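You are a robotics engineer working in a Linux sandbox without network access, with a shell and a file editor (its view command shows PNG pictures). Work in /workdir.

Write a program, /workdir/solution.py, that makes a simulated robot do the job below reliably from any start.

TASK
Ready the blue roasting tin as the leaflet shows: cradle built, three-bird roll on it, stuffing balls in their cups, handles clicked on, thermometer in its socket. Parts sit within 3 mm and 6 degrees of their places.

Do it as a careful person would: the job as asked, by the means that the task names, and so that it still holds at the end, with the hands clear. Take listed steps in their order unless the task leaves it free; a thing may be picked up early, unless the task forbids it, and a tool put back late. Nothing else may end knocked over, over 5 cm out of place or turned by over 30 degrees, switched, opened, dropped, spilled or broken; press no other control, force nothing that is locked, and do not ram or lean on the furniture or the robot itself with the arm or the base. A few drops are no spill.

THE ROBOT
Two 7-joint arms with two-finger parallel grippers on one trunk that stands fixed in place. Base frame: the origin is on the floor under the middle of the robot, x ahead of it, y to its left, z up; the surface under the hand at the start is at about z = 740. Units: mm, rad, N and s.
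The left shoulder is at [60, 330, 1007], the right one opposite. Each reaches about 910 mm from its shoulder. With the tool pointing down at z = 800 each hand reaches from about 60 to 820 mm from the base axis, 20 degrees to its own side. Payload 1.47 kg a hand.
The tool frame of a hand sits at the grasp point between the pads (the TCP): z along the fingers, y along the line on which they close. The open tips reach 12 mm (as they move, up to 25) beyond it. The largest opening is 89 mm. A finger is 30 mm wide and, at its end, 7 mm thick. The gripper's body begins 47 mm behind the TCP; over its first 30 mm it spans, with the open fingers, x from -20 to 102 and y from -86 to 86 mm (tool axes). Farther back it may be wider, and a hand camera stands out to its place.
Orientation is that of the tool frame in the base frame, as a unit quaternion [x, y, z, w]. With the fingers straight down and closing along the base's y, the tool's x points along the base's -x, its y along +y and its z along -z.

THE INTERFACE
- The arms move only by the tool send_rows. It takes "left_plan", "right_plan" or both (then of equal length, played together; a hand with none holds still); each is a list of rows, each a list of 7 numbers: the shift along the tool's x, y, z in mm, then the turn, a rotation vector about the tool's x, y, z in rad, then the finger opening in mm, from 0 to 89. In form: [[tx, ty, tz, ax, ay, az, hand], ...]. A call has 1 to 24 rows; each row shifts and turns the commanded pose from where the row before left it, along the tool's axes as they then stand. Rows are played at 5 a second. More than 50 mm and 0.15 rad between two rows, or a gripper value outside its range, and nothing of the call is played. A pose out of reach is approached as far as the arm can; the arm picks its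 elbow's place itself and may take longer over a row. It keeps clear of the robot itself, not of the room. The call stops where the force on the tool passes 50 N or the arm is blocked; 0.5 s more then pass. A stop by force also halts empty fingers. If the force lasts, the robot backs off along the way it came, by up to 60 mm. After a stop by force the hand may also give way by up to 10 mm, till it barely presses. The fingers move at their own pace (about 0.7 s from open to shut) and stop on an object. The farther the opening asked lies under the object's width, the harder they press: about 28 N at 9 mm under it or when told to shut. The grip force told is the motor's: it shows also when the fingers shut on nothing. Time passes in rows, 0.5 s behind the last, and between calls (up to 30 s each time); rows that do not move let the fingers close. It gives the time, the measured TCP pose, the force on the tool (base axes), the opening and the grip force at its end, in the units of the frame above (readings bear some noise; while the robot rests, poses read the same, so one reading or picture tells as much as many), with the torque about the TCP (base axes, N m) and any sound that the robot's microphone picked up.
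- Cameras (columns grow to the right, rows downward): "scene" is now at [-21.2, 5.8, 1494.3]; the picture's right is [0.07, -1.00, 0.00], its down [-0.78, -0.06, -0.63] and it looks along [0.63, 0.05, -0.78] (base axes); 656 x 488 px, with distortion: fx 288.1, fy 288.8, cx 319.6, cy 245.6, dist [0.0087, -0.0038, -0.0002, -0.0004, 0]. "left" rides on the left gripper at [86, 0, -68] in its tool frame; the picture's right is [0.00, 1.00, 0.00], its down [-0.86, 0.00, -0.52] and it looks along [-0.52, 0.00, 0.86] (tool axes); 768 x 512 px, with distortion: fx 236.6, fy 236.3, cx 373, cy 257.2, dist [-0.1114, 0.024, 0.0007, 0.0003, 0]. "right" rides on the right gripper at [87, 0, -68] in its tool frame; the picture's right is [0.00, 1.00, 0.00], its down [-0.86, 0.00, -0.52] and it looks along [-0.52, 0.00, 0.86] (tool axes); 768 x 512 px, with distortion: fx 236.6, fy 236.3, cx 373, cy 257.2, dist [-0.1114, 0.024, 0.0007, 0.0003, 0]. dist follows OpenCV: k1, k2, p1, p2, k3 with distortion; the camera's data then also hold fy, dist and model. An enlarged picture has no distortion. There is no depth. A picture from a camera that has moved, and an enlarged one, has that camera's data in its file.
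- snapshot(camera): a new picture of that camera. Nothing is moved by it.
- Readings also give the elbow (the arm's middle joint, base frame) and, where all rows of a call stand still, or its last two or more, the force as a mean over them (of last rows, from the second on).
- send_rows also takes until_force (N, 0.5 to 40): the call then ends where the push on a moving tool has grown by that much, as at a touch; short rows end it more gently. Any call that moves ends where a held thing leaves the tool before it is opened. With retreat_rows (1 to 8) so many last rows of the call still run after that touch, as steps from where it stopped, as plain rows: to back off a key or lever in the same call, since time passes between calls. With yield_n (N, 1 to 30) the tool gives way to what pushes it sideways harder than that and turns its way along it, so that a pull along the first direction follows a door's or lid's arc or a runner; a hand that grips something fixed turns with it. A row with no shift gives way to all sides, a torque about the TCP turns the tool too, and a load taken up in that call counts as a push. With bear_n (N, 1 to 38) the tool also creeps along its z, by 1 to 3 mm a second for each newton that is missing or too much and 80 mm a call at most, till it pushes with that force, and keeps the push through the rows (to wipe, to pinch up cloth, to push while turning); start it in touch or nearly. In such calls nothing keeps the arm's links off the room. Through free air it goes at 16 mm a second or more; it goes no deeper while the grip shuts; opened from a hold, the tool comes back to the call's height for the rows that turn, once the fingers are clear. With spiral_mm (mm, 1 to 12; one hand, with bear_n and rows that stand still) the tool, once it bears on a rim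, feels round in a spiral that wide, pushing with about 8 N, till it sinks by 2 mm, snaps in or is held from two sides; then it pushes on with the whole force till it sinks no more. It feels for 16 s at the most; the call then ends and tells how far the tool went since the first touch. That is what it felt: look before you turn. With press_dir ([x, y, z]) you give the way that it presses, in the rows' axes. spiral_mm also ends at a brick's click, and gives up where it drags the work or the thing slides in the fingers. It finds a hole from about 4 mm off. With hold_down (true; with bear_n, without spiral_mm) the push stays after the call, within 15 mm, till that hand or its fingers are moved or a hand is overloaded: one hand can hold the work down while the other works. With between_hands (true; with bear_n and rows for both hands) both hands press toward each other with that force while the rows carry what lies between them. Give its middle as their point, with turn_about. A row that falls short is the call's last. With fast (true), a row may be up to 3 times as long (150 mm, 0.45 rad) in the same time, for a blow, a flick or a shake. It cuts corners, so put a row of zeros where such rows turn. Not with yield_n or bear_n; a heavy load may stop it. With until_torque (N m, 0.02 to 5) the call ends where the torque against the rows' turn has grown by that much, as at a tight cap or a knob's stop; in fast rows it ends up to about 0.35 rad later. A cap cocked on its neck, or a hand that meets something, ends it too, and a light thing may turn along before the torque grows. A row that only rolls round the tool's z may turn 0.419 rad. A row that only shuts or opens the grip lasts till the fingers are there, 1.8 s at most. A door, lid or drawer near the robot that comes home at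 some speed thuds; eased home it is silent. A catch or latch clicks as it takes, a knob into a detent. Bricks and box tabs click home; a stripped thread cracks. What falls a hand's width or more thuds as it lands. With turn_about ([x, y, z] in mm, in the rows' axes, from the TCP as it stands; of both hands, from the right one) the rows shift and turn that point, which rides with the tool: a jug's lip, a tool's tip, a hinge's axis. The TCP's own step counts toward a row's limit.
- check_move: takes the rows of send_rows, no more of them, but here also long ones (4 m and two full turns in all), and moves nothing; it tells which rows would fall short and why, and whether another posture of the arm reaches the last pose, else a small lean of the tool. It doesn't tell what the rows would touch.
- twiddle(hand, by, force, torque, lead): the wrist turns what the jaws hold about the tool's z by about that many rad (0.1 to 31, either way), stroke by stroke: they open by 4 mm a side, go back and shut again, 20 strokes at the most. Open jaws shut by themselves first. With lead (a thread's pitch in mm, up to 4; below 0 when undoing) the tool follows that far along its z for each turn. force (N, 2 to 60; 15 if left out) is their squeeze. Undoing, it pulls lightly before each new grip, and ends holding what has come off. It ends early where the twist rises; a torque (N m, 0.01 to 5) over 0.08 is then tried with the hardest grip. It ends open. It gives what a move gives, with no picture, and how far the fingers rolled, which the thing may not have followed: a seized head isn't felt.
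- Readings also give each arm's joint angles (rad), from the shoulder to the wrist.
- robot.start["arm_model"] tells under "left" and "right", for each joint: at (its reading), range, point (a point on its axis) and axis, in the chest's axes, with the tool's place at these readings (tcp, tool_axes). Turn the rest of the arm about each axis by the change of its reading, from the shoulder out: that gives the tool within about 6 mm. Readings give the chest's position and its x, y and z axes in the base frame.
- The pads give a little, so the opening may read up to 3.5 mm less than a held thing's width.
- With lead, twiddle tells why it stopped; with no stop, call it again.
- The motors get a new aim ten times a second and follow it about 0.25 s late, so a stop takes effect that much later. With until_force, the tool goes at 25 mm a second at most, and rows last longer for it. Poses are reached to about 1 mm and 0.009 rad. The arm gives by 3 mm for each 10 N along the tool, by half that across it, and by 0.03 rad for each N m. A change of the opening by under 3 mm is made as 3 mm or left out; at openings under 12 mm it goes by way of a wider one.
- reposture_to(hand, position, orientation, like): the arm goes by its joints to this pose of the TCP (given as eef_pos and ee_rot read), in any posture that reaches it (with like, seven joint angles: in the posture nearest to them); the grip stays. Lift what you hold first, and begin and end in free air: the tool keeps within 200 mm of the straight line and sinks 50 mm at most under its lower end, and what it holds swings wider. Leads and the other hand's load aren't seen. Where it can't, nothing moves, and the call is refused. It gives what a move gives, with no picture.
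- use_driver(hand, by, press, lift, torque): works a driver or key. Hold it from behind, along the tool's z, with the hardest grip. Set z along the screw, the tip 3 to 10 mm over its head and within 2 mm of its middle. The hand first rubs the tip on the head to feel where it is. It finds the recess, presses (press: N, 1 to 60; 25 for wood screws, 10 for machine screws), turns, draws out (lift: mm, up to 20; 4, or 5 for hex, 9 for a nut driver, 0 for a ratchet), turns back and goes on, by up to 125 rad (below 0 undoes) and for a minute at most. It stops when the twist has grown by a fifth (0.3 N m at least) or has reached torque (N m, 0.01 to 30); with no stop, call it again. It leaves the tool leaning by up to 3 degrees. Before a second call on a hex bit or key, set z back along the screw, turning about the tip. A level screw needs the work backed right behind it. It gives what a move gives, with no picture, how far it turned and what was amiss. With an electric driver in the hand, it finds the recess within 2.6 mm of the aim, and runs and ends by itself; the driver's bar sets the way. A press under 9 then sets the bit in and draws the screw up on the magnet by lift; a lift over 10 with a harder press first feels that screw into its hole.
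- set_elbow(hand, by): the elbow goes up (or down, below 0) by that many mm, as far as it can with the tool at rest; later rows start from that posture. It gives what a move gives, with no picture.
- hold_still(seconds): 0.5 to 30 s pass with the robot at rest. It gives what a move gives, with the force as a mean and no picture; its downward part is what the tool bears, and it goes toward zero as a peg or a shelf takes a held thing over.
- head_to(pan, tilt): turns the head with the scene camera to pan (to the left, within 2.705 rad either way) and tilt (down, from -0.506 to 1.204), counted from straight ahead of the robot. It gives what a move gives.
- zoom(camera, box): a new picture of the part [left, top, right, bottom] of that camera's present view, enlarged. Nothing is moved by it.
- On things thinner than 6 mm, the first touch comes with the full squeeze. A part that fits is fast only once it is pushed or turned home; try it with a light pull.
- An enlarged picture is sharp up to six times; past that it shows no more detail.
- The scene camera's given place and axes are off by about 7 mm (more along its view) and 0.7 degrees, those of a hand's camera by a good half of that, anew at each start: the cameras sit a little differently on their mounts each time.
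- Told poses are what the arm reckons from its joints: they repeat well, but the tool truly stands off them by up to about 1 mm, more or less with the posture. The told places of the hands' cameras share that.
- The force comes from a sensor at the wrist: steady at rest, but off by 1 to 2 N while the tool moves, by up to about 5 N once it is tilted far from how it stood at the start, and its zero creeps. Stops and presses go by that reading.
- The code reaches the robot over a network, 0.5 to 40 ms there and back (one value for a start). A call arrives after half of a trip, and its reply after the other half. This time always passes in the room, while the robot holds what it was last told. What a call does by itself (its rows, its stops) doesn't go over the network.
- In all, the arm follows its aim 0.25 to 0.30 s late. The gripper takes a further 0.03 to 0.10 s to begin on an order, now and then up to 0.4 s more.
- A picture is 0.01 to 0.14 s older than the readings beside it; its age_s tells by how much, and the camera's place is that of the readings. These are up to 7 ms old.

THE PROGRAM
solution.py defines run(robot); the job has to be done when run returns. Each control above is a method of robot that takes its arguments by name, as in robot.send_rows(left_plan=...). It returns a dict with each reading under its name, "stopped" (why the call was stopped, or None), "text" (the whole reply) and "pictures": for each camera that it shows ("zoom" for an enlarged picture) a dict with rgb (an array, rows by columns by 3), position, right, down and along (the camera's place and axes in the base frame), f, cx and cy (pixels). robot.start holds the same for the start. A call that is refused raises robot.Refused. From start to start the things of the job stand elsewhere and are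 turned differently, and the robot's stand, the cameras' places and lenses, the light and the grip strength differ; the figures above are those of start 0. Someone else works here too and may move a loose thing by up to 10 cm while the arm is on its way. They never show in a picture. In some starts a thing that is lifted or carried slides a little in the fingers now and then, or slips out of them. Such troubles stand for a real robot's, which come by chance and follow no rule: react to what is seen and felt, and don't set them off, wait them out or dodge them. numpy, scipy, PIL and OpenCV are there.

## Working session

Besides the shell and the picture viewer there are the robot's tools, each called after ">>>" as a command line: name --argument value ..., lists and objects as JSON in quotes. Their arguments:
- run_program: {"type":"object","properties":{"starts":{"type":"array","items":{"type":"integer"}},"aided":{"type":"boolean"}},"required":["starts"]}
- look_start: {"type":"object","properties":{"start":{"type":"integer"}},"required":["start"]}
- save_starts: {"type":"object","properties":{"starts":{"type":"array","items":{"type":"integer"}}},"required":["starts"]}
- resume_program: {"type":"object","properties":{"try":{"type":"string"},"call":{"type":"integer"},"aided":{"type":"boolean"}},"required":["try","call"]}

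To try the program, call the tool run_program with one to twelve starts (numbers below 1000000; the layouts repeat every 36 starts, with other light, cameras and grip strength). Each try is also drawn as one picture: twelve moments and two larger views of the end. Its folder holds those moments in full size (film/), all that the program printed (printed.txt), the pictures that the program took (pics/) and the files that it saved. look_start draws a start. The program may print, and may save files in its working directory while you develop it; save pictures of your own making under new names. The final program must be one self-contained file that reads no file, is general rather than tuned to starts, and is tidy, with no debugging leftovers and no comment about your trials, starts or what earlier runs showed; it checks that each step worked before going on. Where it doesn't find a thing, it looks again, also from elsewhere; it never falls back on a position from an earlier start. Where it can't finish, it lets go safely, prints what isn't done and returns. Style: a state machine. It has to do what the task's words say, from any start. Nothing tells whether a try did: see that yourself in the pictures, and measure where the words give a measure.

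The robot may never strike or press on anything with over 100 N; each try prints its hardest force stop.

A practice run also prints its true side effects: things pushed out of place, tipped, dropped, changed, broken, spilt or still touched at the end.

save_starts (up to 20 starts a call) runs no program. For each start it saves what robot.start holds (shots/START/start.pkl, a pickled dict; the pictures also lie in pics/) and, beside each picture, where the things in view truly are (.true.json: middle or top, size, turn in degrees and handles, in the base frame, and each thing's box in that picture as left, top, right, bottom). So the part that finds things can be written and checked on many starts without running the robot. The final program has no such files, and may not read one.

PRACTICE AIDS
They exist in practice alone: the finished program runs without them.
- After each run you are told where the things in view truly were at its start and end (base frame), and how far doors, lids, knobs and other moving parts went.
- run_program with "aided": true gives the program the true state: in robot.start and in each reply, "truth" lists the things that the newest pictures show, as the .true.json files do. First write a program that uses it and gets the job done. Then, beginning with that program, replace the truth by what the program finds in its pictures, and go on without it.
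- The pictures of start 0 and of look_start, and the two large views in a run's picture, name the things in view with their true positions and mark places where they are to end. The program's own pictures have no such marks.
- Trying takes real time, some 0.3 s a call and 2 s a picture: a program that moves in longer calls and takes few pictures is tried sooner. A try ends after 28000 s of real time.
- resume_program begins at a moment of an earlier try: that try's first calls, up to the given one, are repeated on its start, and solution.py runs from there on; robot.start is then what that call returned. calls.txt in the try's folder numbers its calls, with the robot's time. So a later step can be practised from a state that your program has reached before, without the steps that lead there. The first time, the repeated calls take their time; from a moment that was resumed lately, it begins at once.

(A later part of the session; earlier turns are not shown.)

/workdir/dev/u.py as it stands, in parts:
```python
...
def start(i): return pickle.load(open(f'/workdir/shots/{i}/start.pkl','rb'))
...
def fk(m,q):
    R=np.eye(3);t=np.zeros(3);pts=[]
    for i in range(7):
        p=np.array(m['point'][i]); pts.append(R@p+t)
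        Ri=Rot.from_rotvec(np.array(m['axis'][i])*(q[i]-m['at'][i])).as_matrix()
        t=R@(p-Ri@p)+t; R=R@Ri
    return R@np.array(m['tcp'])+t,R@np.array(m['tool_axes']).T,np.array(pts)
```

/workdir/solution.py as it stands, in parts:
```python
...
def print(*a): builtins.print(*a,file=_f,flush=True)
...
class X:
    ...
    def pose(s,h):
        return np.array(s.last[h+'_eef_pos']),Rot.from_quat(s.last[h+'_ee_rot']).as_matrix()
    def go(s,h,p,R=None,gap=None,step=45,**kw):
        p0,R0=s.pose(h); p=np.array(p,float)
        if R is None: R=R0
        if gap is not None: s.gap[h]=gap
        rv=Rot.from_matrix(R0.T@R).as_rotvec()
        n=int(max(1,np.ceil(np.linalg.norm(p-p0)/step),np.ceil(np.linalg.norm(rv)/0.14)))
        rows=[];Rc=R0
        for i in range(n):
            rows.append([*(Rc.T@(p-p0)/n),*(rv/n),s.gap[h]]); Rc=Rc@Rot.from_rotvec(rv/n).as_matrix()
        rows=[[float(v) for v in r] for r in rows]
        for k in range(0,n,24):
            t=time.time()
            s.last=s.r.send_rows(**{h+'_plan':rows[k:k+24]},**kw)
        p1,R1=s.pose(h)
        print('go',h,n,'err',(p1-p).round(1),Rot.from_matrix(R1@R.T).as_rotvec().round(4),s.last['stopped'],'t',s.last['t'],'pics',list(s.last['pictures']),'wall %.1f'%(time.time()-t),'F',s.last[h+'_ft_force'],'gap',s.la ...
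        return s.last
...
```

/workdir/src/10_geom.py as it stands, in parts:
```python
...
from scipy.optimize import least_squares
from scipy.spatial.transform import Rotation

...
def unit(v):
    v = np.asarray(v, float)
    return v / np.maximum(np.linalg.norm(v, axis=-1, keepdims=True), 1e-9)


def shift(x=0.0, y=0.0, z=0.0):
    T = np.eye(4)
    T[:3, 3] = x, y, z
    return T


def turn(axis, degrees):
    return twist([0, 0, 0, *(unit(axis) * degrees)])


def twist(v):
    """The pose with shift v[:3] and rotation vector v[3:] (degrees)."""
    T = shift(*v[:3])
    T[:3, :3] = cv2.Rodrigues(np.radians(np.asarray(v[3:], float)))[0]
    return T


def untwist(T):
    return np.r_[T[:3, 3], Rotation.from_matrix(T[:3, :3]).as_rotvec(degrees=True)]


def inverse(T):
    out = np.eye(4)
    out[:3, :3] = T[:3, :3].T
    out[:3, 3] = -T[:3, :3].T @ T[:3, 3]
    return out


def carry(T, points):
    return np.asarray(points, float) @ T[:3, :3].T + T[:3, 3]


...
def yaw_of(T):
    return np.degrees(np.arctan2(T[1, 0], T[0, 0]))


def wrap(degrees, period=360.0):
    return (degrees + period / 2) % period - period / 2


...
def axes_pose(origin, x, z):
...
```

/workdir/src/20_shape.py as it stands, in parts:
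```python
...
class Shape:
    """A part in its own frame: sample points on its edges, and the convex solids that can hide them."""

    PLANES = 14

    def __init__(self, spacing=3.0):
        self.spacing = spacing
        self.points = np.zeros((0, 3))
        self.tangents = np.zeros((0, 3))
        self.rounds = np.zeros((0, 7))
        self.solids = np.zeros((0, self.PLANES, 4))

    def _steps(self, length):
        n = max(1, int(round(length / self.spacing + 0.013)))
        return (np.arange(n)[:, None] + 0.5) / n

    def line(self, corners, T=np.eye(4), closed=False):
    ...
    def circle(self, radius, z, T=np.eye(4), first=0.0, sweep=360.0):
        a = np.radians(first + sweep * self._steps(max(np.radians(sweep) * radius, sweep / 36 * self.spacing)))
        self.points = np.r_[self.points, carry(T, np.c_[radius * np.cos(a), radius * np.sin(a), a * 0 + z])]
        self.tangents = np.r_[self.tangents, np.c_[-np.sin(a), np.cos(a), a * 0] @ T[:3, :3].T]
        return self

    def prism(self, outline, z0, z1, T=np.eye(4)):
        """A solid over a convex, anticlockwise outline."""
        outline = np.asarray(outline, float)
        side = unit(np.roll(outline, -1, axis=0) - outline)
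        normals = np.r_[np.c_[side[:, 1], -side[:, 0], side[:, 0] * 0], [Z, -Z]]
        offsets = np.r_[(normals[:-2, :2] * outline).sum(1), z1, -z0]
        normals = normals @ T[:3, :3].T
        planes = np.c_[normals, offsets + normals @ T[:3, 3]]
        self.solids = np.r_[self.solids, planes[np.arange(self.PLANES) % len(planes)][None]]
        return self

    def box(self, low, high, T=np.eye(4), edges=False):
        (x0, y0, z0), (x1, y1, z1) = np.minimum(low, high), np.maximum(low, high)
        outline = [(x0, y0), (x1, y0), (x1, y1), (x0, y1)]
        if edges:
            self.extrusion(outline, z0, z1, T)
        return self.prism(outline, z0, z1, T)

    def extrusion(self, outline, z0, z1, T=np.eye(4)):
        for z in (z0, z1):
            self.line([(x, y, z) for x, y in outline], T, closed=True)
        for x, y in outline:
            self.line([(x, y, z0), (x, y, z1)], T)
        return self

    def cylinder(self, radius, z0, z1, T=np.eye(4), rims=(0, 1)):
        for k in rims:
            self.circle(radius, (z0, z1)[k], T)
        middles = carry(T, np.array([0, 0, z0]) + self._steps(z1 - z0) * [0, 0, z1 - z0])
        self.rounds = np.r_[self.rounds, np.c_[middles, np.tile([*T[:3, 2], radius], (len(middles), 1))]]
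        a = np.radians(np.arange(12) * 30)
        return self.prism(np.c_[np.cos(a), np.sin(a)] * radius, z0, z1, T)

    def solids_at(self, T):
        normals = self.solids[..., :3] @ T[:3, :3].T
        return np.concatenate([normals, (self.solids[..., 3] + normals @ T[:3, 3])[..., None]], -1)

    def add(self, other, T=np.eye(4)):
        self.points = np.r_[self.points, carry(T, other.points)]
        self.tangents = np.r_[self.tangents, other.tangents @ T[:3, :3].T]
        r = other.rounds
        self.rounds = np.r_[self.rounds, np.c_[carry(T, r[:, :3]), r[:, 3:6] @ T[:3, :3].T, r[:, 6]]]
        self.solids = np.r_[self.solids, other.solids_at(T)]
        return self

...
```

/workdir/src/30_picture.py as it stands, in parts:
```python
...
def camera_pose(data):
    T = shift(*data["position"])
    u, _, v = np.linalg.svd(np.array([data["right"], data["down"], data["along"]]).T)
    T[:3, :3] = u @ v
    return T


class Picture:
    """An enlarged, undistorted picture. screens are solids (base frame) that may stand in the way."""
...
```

View /workdir/m1.png

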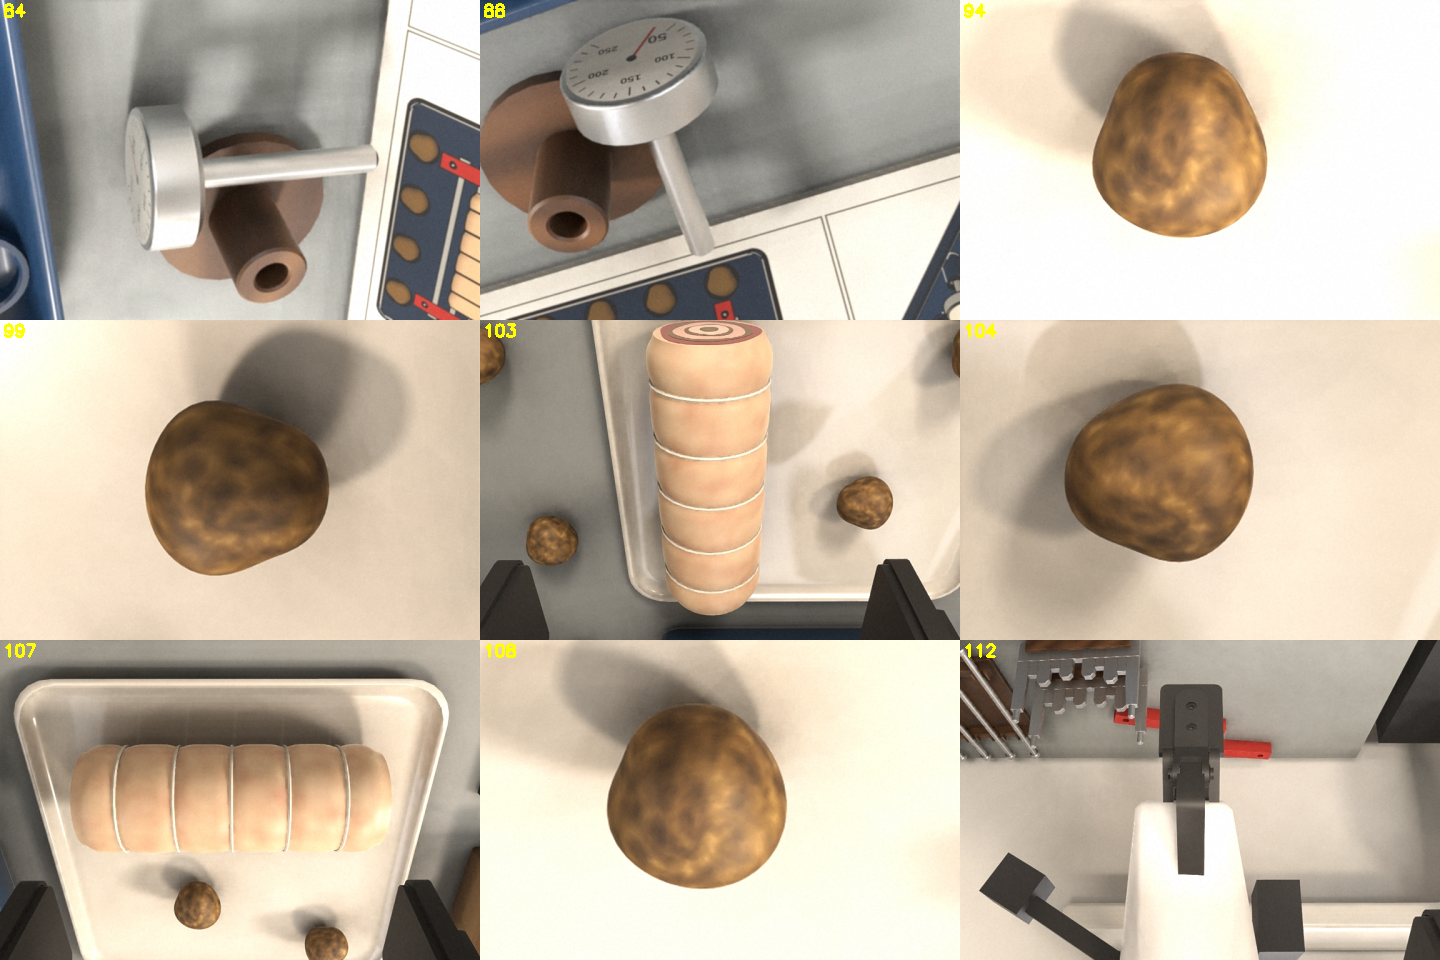

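```bash
cd /workdir; python3 - <<'E'
import re
p='src/20_shape.py'; s=open(p).read()
s=s.replace('''    """A part in its own frame: sample points on its edges, and the convex solids that can hide them."""

    PLANES = 14

    def __init__(self, spacing=3.0):
        self.spacing = spacing
''','''    """A part in its own frame: points on its edges, the convex solids that can hide them, and points on its skin."""

    PLANES = 14

    def __init__(self, spacing=3.0, mesh=5.0):
        self.spacing, self.mesh = spacing, mesh
        self.skin = np.zeros((0, 3))
''')
s=s.replace('''        """A solid over a convex, anticlockwise outline."""
        outline = np.asarray(outline, float)
''','''        """A solid over a convex, anticlockwise outline."""
        outline = np.asarray(outline, float)
        self._cover(outline, z0, z1, T)
''')
s=s.replace('''    def box(self,''','''    def _cover(self, outline, z0, z1, T):
        def spread(a, b):
            return np.linspace(a, b, int(np.linalg.norm(np.subtract(b, a)) / self.mesh) + 2)

        rim = np.concatenate([spread(a, b)[:-1] for a, b in zip(outline, np.roll(outline, -1, axis=0))])
        grid = np.stack(np.meshgrid(*map(spread, outline.min(0), outline.max(0))), -1)[1:-1, 1:-1].reshape(-1, 2)
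        inner = grid[[cv2.pointPolygonTest(outline.astype(np.float32), tuple(p), False) > 0 for p in grid]]
        layers = [(rim, z) for z in spread(z0, z1)] + [(inner, z0), (inner, z1)]
        self.skin = np.concatenate([self.skin] + [carry(T, np.c_[xy, np.full(len(xy), z)]) for xy, z in layers])

    def box(self,''')
s=s.replace('''    def add(self, other, T=np.eye(4)):
''','''    def add(self, other, T=np.eye(4)):
        self.skin = np.r_[self.skin, carry(T, other.skin)]
''')
open(p,'w').write(s)
E
cat > src/25_parts.py <<'E'
# ---------------------------------------------------------------- the kit, measured in mm

TABLE = 740.0
ALONG_X = axes_pose((0, 0, 0), Y, X)
HALF_TURNS = [np.eye(4), turn(Z, 180)]
CUPS = [(x, y) for x in (-99, -33, 33, 99) for y in (-85.7, 85.7)]
NOTCHES = [(0, 28.6), (21, 39.1), (-21, 39.1), (41.8, 45.2), (-41.8, 45.2)]
SLOT_X, SOCKET_X, TIN_FLOOR = 95.0, 129.3, 3.0


def tin_shape():
    """Origin on the table under the middle, x toward the thermometer's socket."""
    s = Shape(3.0)
    for k in (1, -1):
        s.line([(-130, k * 110, 28.85), (130, k * 110, 28.85)]).line([(k * 150, -90, 28.85), (k * 150, 90, 28.85)])
        s.box((-147, k * 107, 0), (147, k * 110, 28.6)).box((k * 147, -107, 0), (k * 150, 107, 28.6))
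    for x, y in CUPS:
        s.circle(17.55, 9, shift(x, y)).circle(14.6, 9, shift(x, y))
    s.skin = np.r_[s.skin, s.points]
    for x, k in itertools.product((SLOT_X, -SLOT_X), (1, -1)):
        at = shift(x) @ np.diag([1.0, k, 1.0, 1.0])
        s.line([(-3.35, 58.25, 22.8), (3.35, 58.25, 22.8)], at)
        for j in (1, -1):
            s.box((x + j * 3.35, k * 29.85, 3), (x + j * 7.75, k * 62.5, 19.8))
            s.box((x + j * 5.4, k * 29.85, 3), (x + j * 7.75, k * 62.5, 22.8))
            s.line([(j * 5.4, 58.25, 22.8), (j * 5.4, 29.85, 22.8), (j * 7.75, 29.85, 22.8), (j * 7.75, 62.5, 22.8),
                    (0, 62.5, 22.8)], at)
            s.line([(j * 3.35, 58.25, 19.8), (j * 3.35, 29.85, 19.8)], at)
    s.cylinder(9.6, 3, 34.2, shift(SOCKET_X), rims=())
    return s.circle(8.5, 36, shift(SOCKET_X)).circle(4.3, 34.2, shift(SOCKET_X))


def frame_shape():
    """Origin in the middle of the lower edge, x across the plate."""
    s = Shape(2.0)
    half = [(57.8, 0), (57.8, 75.2), (47.85, 75.2), (46.05, 38.7), (37.5, 38.7), (37.5, 44.1), (34.75, 48.3),
            (28.15, 48.3), (25.4, 44.1), (25.4, 32.6), (16.6, 32.6), (16.6, 38.05), (13.85, 42.25), (7.2, 42.25),
            (4.45, 38.05), (4.45, 22.1)]
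    s.extrusion(half + [(-y, z) for y, z in half[::-1]], -3, 3, ALONG_X).box((-3, -57.8, 0), (3, 57.8, 22.1))
    for k in (1, -1):
        for y0, y1, z in ((4.45, 57.8, 32.6), (25.4, 57.8, 38.7), (4.45, 16.6, 38.05), (25.4, 37.5, 44.1),
                          (7.2, 13.85, 42.25), (28.15, 34.75, 48.3), (47.85, 57.8, 75.2)):
            s.box((-3, k * y0, 22), (3, k * y1, z))
        s.cylinder(3, 75.2, 86, shift(0, k * 53), rims=(1,))
    return s


def rod_shape():
    s = Shape(3.0).cylinder(3.5, -100.5, 100.5, ALONG_X, rims=())
    s.spacing = 1.0
    return s.cylinder(6, 100.5, 108.5, ALONG_X).cylinder(6, -108.5, -100.5, ALONG_X)


def handle_shape():
    s = Shape(3.0).box((-66, -9, -7.5), (66, 9, 7.5), edges=True)
    s.spacing = 1.0
    for x, z in itertools.product((53, -53), (7.5, -7.5)):
        s.circle(3.3, z, shift(x))
    return s


def thermometer_shape():
    """Origin in the middle of the head, the stem along -z."""
    return Shape(2.0).cylinder(19.5, -6.5, 6.5).cylinder(4, -63, -6.5, rims=(0,))


def stand_shape():
    return Shape(2.0).cylinder(28, 0, 5).cylinder(11, 5, 33).circle(4.4, 32)


def roll_shape():
    s = Shape(3.0).cylinder(28.7, -66, 66, ALONG_X, rims=())
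    for x in (-54, -27, 0, 27, 54):
        s.circle(28.8, x, ALONG_X)
    for k in (1, -1):
        s.cylinder(25, *sorted((k * 66, k * 73)), ALONG_X, rims=())
        s.cylinder(20.5, *sorted((k * 73, k * 77.5)), ALONG_X, rims=(int(k > 0),))
    return s


def ball_shape():
    s = Shape(3.0)
    for radius, z in ((15.5, 5), (13, 10), (8, 14.5)):
        s.cylinder(radius, -z, z, rims=())
    return s


E
cat > src/40_arm.py <<'E'
# ---------------------------------------------------------------- what an arm can reach, and the room it needs

def shoulder(side):
    return np.array([60.0, 330.0 * side, 1007.0])


def dot(a, b):
    return (a * b).sum(-1)


def posture(side, T):
    """Joint angles with the elbow up, and the places of elbow and wrist, for tool poses T (any leading axes)."""
    upper, fore, upper_bend, fore_bend = 297.7, 351.2, 0.177, 0.223
    x, z = T[..., :3, 0], T[..., :3, 2]
    flange = T[..., :3, 3] - 247 * z - shoulder(side)
    forearm = unit(flange * [1, 1, 0])
    for _ in range(6):
        offset = unit(forearm - z * dot(forearm, z)[..., None])
        wrist = flange - 76 * offset
        span, outward = np.linalg.norm(wrist, axis=-1), unit(wrist * [1, 1, 0])
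        rise = np.arcsin(wrist[..., 2] / span)
        at_shoulder = np.arccos(((upper ** 2 + span ** 2 - fore ** 2) / (2 * upper * span)).clip(-1, 1))
        at_wrist = np.arccos(((fore ** 2 + span ** 2 - upper ** 2) / (2 * fore * span)).clip(-1, 1))
        pitch = (rise - at_wrist - fore_bend)[..., None]
        forearm = outward * np.cos(pitch) + Z * np.sin(pitch)

    def angle(a, b, axis):
        return np.arctan2(dot(np.cross(a, b), axis), dot(a, b))

    joints = np.stack([-side * angle(X, outward, Z), np.pi / 2 - rise - at_shoulder - upper_bend, 0 * span,
                       upper_bend + fore_bend + at_shoulder + at_wrist,
                       -side * angle(np.cross(Z, outward), np.cross(forearm, z), forearm),
                       np.arccos(dot(forearm, z).clip(-1, 1)), -side * angle(offset, x, z)], -1)
    lift = (rise + at_shoulder)[..., None]
    return joints, shoulder(side) + upper * (outward * np.cos(lift) + Z * np.sin(lift)), shoulder(side) + wrist


def strain(side, T, slack=0.0):
    """How awkward tool poses are for the arm; infinite where it can't take them. slack eases the limits."""
    q = np.moveaxis(np.abs(posture(side, T)[0]), -1, 0)
    able = ((q[3] > 0.66 - slack) & (q[3] < 2.9) & (q[4] < 1.9 + slack) & (q[5] > 0.3 - slack) & (q[5] < 2.6)
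            & (q[6] < 2.75 + slack))
    cost = 6 * (0.95 - q[3]).clip(0) + 3 * (0.6 - q[5]).clip(0) + 0.3 * q[4] + 0.1 * q[6] + 2 * (q[6] - 1.9).clip(0)
    return np.where(able, cost, np.inf)


def fingertips(gap):
    """How far the fingertips reach beyond the tool's origin at an opening."""
    return np.sqrt(55 ** 2 - (gap / 2 - 9) ** 2) - 30


def finger_boxes(gap):
    """Boxes (low and high corner, tool frame) round the finger on the +y side: pad, backing and links."""
    y, tip = gap / 2, fingertips(gap)
    return np.array([[(-15, y, tip - 45), (15, y + 7, tip)],
                     [(-9, y, tip - 45), (9, y + 13, tip - 9)],
                     [(-15, max(y - 20, 0), -47), (15, y + 18, tip - 41)],
                     [(-9, y, -80), (9, y + 34, tip - 51)],
                     [(-9, y, -85), (9, min(y + 52, 86), tip - 60)]])


BODY_BOXES = np.array([[(-21, 0, -85), (25, 52, -47)], [(-38, 0, -170), (38, 52, -85)],
                       [(-56, 0, -126), (0, 20, -83)], [(68, 0, -105), (106, 20, -58)],
                       [(25, 0, -135), (90, 12, -88)]], float)


def box_distance(points, boxes):
    outside = np.maximum(boxes[:, None, 0] - points, points - boxes[:, None, 1])
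    return np.sqrt((outside.clip(0) ** 2).sum(-1)) + outside.max(-1).clip(None, 0)


def link_distance(points, a, b):
    along = ((points - a) @ (b - a) / ((b - a) @ (b - a))).clip(0, 1)
    return np.linalg.norm(points - a - along[:, None] * (b - a), axis=1)


class Clutter:
    """Points on everything that hand and arm have to keep clear of."""

    FAR = 30.0

    def __init__(self, points):
        points = points[np.unique(np.rint(points / 1.5), axis=0, return_index=True)[1]]
        self.points = points[points[:, 2] > TABLE + 2]
        self.tall = self.points[self.points[:, 2] > TABLE + 60]
        self.tree = cKDTree(self.points)

    def gap_to(self, points):
        return min(self.tree.query(points, distance_upper_bound=self.FAR)[0].min(), self.FAR)

    def round_hand(self, T, gap):
        """Free space round the gripper at pose T, FAR at the most."""
        boxes = np.r_[finger_boxes(gap), BODY_BOXES]
        slope = T[2, :3]
        lowest = (T[2, 3] + boxes[:, :, 0] * slope[0]).min(1) + (boxes[:, :, 2] * slope[2]).min(1) \
            - boxes[:, 1, 1] * abs(slope[1])
        local = carry(inverse(T), self.points[self.tree.query_ball_point(carry(T, (20, 0, -65)), 160)])
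        local[:, 1] = np.abs(local[:, 1])
        local = local[box_distance(local, np.array([[(-56, 0, -170), (106, 86, 25)]]))[0] < self.FAR]
        return min(box_distance(local, boxes).min(initial=self.FAR), 2 * (lowest.min() - TABLE))

    def round_arm(self, side, T):
        """Free space round the wrist and the forearm."""
        _, elbow, wrist = posture(side, T)
        neck, flange = carry(T, [(0, 0, -185), (0, 0, -255)])
        links = (neck, flange, 50), (flange, wrist, 62), (wrist, elbow, 70)
        return min(min(link_distance(self.tall, a, b).min(initial=1e3), min(a[2], b[2]) - TABLE) - radius
                   for a, b, radius in links)

    def round(self, side, T, gap):
        return min(self.round_hand(T, gap), self.round_arm(side, T) / 2)


def tool_pose(place, yaw, lean=(0.0, 0.0)):
    """Fingers down, the camera's side toward yaw; lean (degrees along x and y) swings the fingertips that way."""
    return twist([*place, lean[1], -lean[0], 0]) @ turn(Z, yaw) @ turn(X, 180)


def tool_angles(T):
    """The yaw and lean of tool_pose."""
    lean = unit(T[:2, 2]) * np.degrees(np.arccos(np.clip(-T[2, 2], -1, 1)))
    return yaw_of(inverse(tool_pose((0, 0, 0), 0, lean) @ turn(X, 180)) @ T), lean


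def raised(T, by):
    return shift(0, 0, by) @ T


def sweep(side, A, B, extra_turn=0.0):
    """Poses in a straight line from A to B, with the wrist turning the way that keeps it off its stop."""
    ends = []
    for T, extra in ((A, 0.0), (B, extra_turn)):
        yaw, lean = tool_angles(T)
        x, y = T[:2, 3] - shoulder(side)[:2]
        bearing = np.degrees(np.arctan2(y, x))
        ends.append(np.r_[T[:3, 3], bearing + wrap(yaw - bearing) + extra, lean])
    change = ends[1] - ends[0]
    count = int(max(np.linalg.norm(change[:3]) / 20, np.linalg.norm(change[3:]) / 6)) + 2
    return np.array([tool_pose(v[:3], v[3], v[4:]) for v in np.linspace(*ends, count)])


E
cat > src/50_hand.py <<'E'
# ---------------------------------------------------------------- cameras and hands

class Camera:
    """Takes enlarged pictures; mount corrects the camera's told pose."""

    def __init__(self, robot, name):
        self.robot, self.name = robot, name
        self.lens = robot.start["pictures"][name]
        self.mount = np.eye(4)

    def picture(self, pose, points, screens=()):
        """A picture that holds the points, with the camera at pose."""
        size = np.array(self.lens["rgb"].shape[1::-1])
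        local = carry(inverse(pose @ self.mount), points)
        plane = (local[:, :2] / np.maximum(local[:, 2:], 10)).clip(-1.6, 1.6)
        square = (plane ** 2).sum(1, keepdims=True).clip(0, 2.5)
        k1, k2 = self.lens.get("dist", (0, 0))[:2]
        pixels = self.lens["f"] * plane * (1 + k1 * square + k2 * square ** 2) + [self.lens["cx"], self.lens["cy"]]
        low, high = pixels.min(0).clip(0, size), pixels.max(0).clip(0, size)
        half = size * np.clip(((high - low) / size).max(), 1 / 6, 0.98) / 2
        middle = ((low + high) / 2).clip(half, size - half)
        box = [int(v) for v in np.r_[middle - half, middle + half]]
        return Picture(self.robot.zoom(camera=self.name, box=box)["pictures"]["zoom"], self.mount, screens)


class Hand:
    """One arm with its gripper and camera. aim is the commanded pose, pose the measured one."""

    def __init__(self, robot, name):
        self.robot, self.name = robot, name
        self.side = 1 if name == "left" else -1
        self.camera = Camera(robot, name)
        self.note(robot.start)
        self.aim, self.opening = self.pose, min(self.gap, 89.0)
        self.camera_on_tool = inverse(self.pose) @ camera_pose(self.camera.lens)
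        self.rest = tool_pose((260, 330 if self.side > 0 else -450, 1170), 0)

    def note(self, reply):
        def read(key):
            return np.array(reply[f"{self.name}_{key}"], float)

        self.pose = shift(*read("eef_pos"))
        self.pose[:3, :3] = Rotation.from_quat(read("ee_rot")).as_matrix()
        self.force, self.torque, self.joints = read("ft_force"), read("wrist_torque"), read("joint angles")
        self.gap, self.squeeze = float(read("finger_gap")), float(read("gripper_force"))
        self.stopped, self.text = reply["stopped"], reply["text"]
        log_reply(self, reply)  #dev

    def play(self, poses, **options):
        """Passes through the poses, one a row. False if the move was cut short."""
        for first in range(0, len(poses), 24):
            rows = []
            for T in poses[first:first + 24]:
                step = untwist(inverse(self.aim) @ T)
                rows.append([*step[:3].tolist(), *np.radians(step[3:]).tolist(), float(self.opening)])
                self.aim = T
            log("play", len(rows), options)  #dev
            self.note(self.robot.send_rows(**{self.name + "_plan": rows}, **options))
            if self.stopped or "bear_n" in options:
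                self.aim = self.pose
            if self.stopped:
                return False
        return True

    def follow(self, path, speed=200.0, **options):
        """Moves along the path at up to speed (mm/s), easing in and out of fast moves."""
        path = [self.aim, *path]
        steps = np.array([untwist(inverse(A) @ B) for A, B in zip(path, path[1:])])
        lengths = np.maximum(np.linalg.norm(steps[:, :3], axis=1), 5.5 * np.linalg.norm(steps[:, 3:], axis=1)) + 1e-6
        marks = np.r_[0, np.cumsum(lengths)]
        pace = np.ones(int(np.ceil(marks[-1] * 5 / speed)))
        if speed > 60:
            pace = np.r_[0.25, 0.6, pace[1:], 0.6, 0.25]
        poses = []
        for mark in np.cumsum(pace) / pace.sum() * marks[-1]:
            k = min(np.searchsorted(marks, mark), len(steps)) - 1
            poses.append(path[k] @ twist(steps[k] * (mark - marks[k]) / lengths[k]))
        return self.play(poses, **options)

    def go(self, T, speed=120.0, **options):
        return self.follow([T], speed, **options)

    def wait(self, seconds=0.5):
        self.note(self.robot.hold_still(seconds=seconds))

    def open_to(self, opening):
        self.opening = float(np.clip(opening, 0, 89))
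        self.play([self.aim])

    def swing_to(self, T):
        """Goes to T by the joints, into the elbow-up posture."""
        try:
            self.note(self.robot.reposture_to(hand=self.name, position=T[:3, 3].tolist(),
                                              orientation=Rotation.from_matrix(T[:3, :3]).as_quat().tolist(),
                                              like=posture(self.side, T)[0].tolist()))
        except self.robot.Refused as refusal:
            log("REFUSED", refusal)  #dev
            return False
        self.aim = self.pose
        return not self.stopped

    def solids(self):
        """The fingers as solids in the base frame, for telling what they hide."""
        fingers = Shape(mesh=100.0)
        for (low, high), k in itertools.product(finger_boxes(self.gap), (1, -1)):
            fingers.box(low * [1, k, 1], high * [1, k, 1])
        return fingers.solids_at(self.pose)

    def picture(self, points, screens=()):
        picture = self.camera.picture(self.pose @ self.camera_on_tool, points, [*self.solids(), *screens])
        picture.tool = picture.told @ inverse(self.camera_on_tool)
        return picture


E
sed -i 's/^from scipy.spatial.transform import Rotation/from scipy.spatial import cKDTree\nfrom scipy.spatial.transform import Rotation/' src/10_geom.py
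cat > src/15_dev.py <<'E'
import pickle, time, json  #dev
_LOG = []  #dev
def log(*a):  #dev
    if not _LOG: _LOG.append(open("log.txt", "w") if __name__ != "__main__" else None); np.set_printoptions(precision=2, suppress=True, linewidth=200)  #dev
    print(*[round(float(v), 2) if isinstance(v, (float, np.floating)) else v for v in a], file=_LOG[0], flush=True)  #dev
def log_reply(h, r):  #dev
    extra = [l for l in r["text"].split("\n") if not l.startswith(("left_", "right_", "t:", "chest", "head pan"))]  #dev
    e = untwist(inverse(h.aim) @ h.pose) if hasattr(h, "aim") else 0  #dev
    log("   ", h.name[0], "t", r["t"], h.pose[:3, 3], "e", e, "F", h.force, "M", h.torque, "gap", h.gap, h.squeeze, "q", h.joints, r["stopped"] or "", " | ".join(extra)[:300])  #dev
def pv(T):  #dev
    return "(%.1f %.1f %.1f yaw %.1f z %.3f %.3f %.3f)" % (*T[:3, 3], yaw_of(T), *T[:3, 2])  #dev
E
cat > build.py <<'E'
import glob,sys
final='final' in sys.argv
extra=[a for a in sys.argv[1:] if a.endswith('.py')]
files=sorted(glob.glob('/workdir/src/*.py'))
text=''.join(open(f).read() for f in files)
if final: text=''.join(l for l in text.splitlines(True) if not l.rstrip().endswith('#dev')).rstrip()+'\n'
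text+=''.join('\n\n'+open(f).read() for f in extra)
compile(text,'solution.py','exec')
open('/workdir/solution.py','w').write(text); print(len(text.splitlines()),'lines')
E
cat > dev/x_survey.py <<'E'
def run(robot):
    hands=[Hand(robot,n) for n in ("left","right")]
    for h in hands: print(h.swing_to(h.rest),end=' ')
    cam=Camera(robot,"scene"); pose=camera_pose(cam.lens)
    for (x0,x1) in ((190,540),(540,930)):
        for (y0,y1) in ((-520,-140),(-140,240),(240,640)):
            cam.picture(pose,np.array([(x,y,z) for x in (x0,x1) for y in (y0,y1) for z in (740,780)]))
E
python3 build.py dev/x_survey.py; cd dev; cat > /tmp/t.py <<'E'
import sys; sys.path.insert(0,'/workdir/dev')
from v import *
import u
for i in (0,3,7):
    s=u.start(i)
    for n,side in (('left',1),('right',-1)):
        m=s['arm_model'][n]
        for q in ([0.3,0.4,0,1.4,0.5,1.2,-1.0],[-0.5,0.8,0,0.8,-0.9,0.7,2.0]):
            p,R,pts=u.fk(m,q); T=shift(*(p+[0,0,1007])); T[:3,:3]=R
            j,e,w=posture(side,T); print(n,j,e-pts[3]-[0,0,1007],w-pts[5]-[0,0,1007])
    break
T=tool_pose((1,2,3),40,(10,-20)); print(tool_angles(T),T[:3,2])
print([fingertips(g) for g in (0,18,35,58,89)])
t=time.time()
for f in (tin_shape,frame_shape,rod_shape,handle_shape,thermometer_shape,roll_shape,ball_shape): s=f(); print(len(s.points),len(s.skin),len(s.solids))
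print(time.time()-t)
E
python3 /tmp/t.py
```

```text
724 lines
left [ 0.3  0.4  0.   1.4  0.5  1.2 -1. ] [-0.11  0.02  0.14] [-0.06  0.13  0.2 ]
left [-0.5  0.8  0.   0.8 -0.9  0.7  2. ] [-0.18 -0.16  0.46] [-0.14 -0.11  0.22]
right [ 0.3  0.4  0.   1.4  0.5  1.2 -1. ] [-0.06 -0.06  0.13] [-0.02 -0.08  0.21]
right [-0.5  0.8  0.   0.8 -0.9  0.7  2. ] [-0.16  0.15  0.43] [-0.03  0.2   0.13]
(np.float64(40.00000000000001), array([ 10., -20.])) [ 0.17 -0.34 -0.92]
[np.float64(24.258639865002145), np.float64(25.0), np.float64(24.33921236087251), np.float64(21.234753829797995), np.float64(12.008927622589937)]
1138 5144 21
668 1558 17
152 594 3
304 466 1
135 392 2
386 2178 5
0 456 3
0.0281524658203125
```

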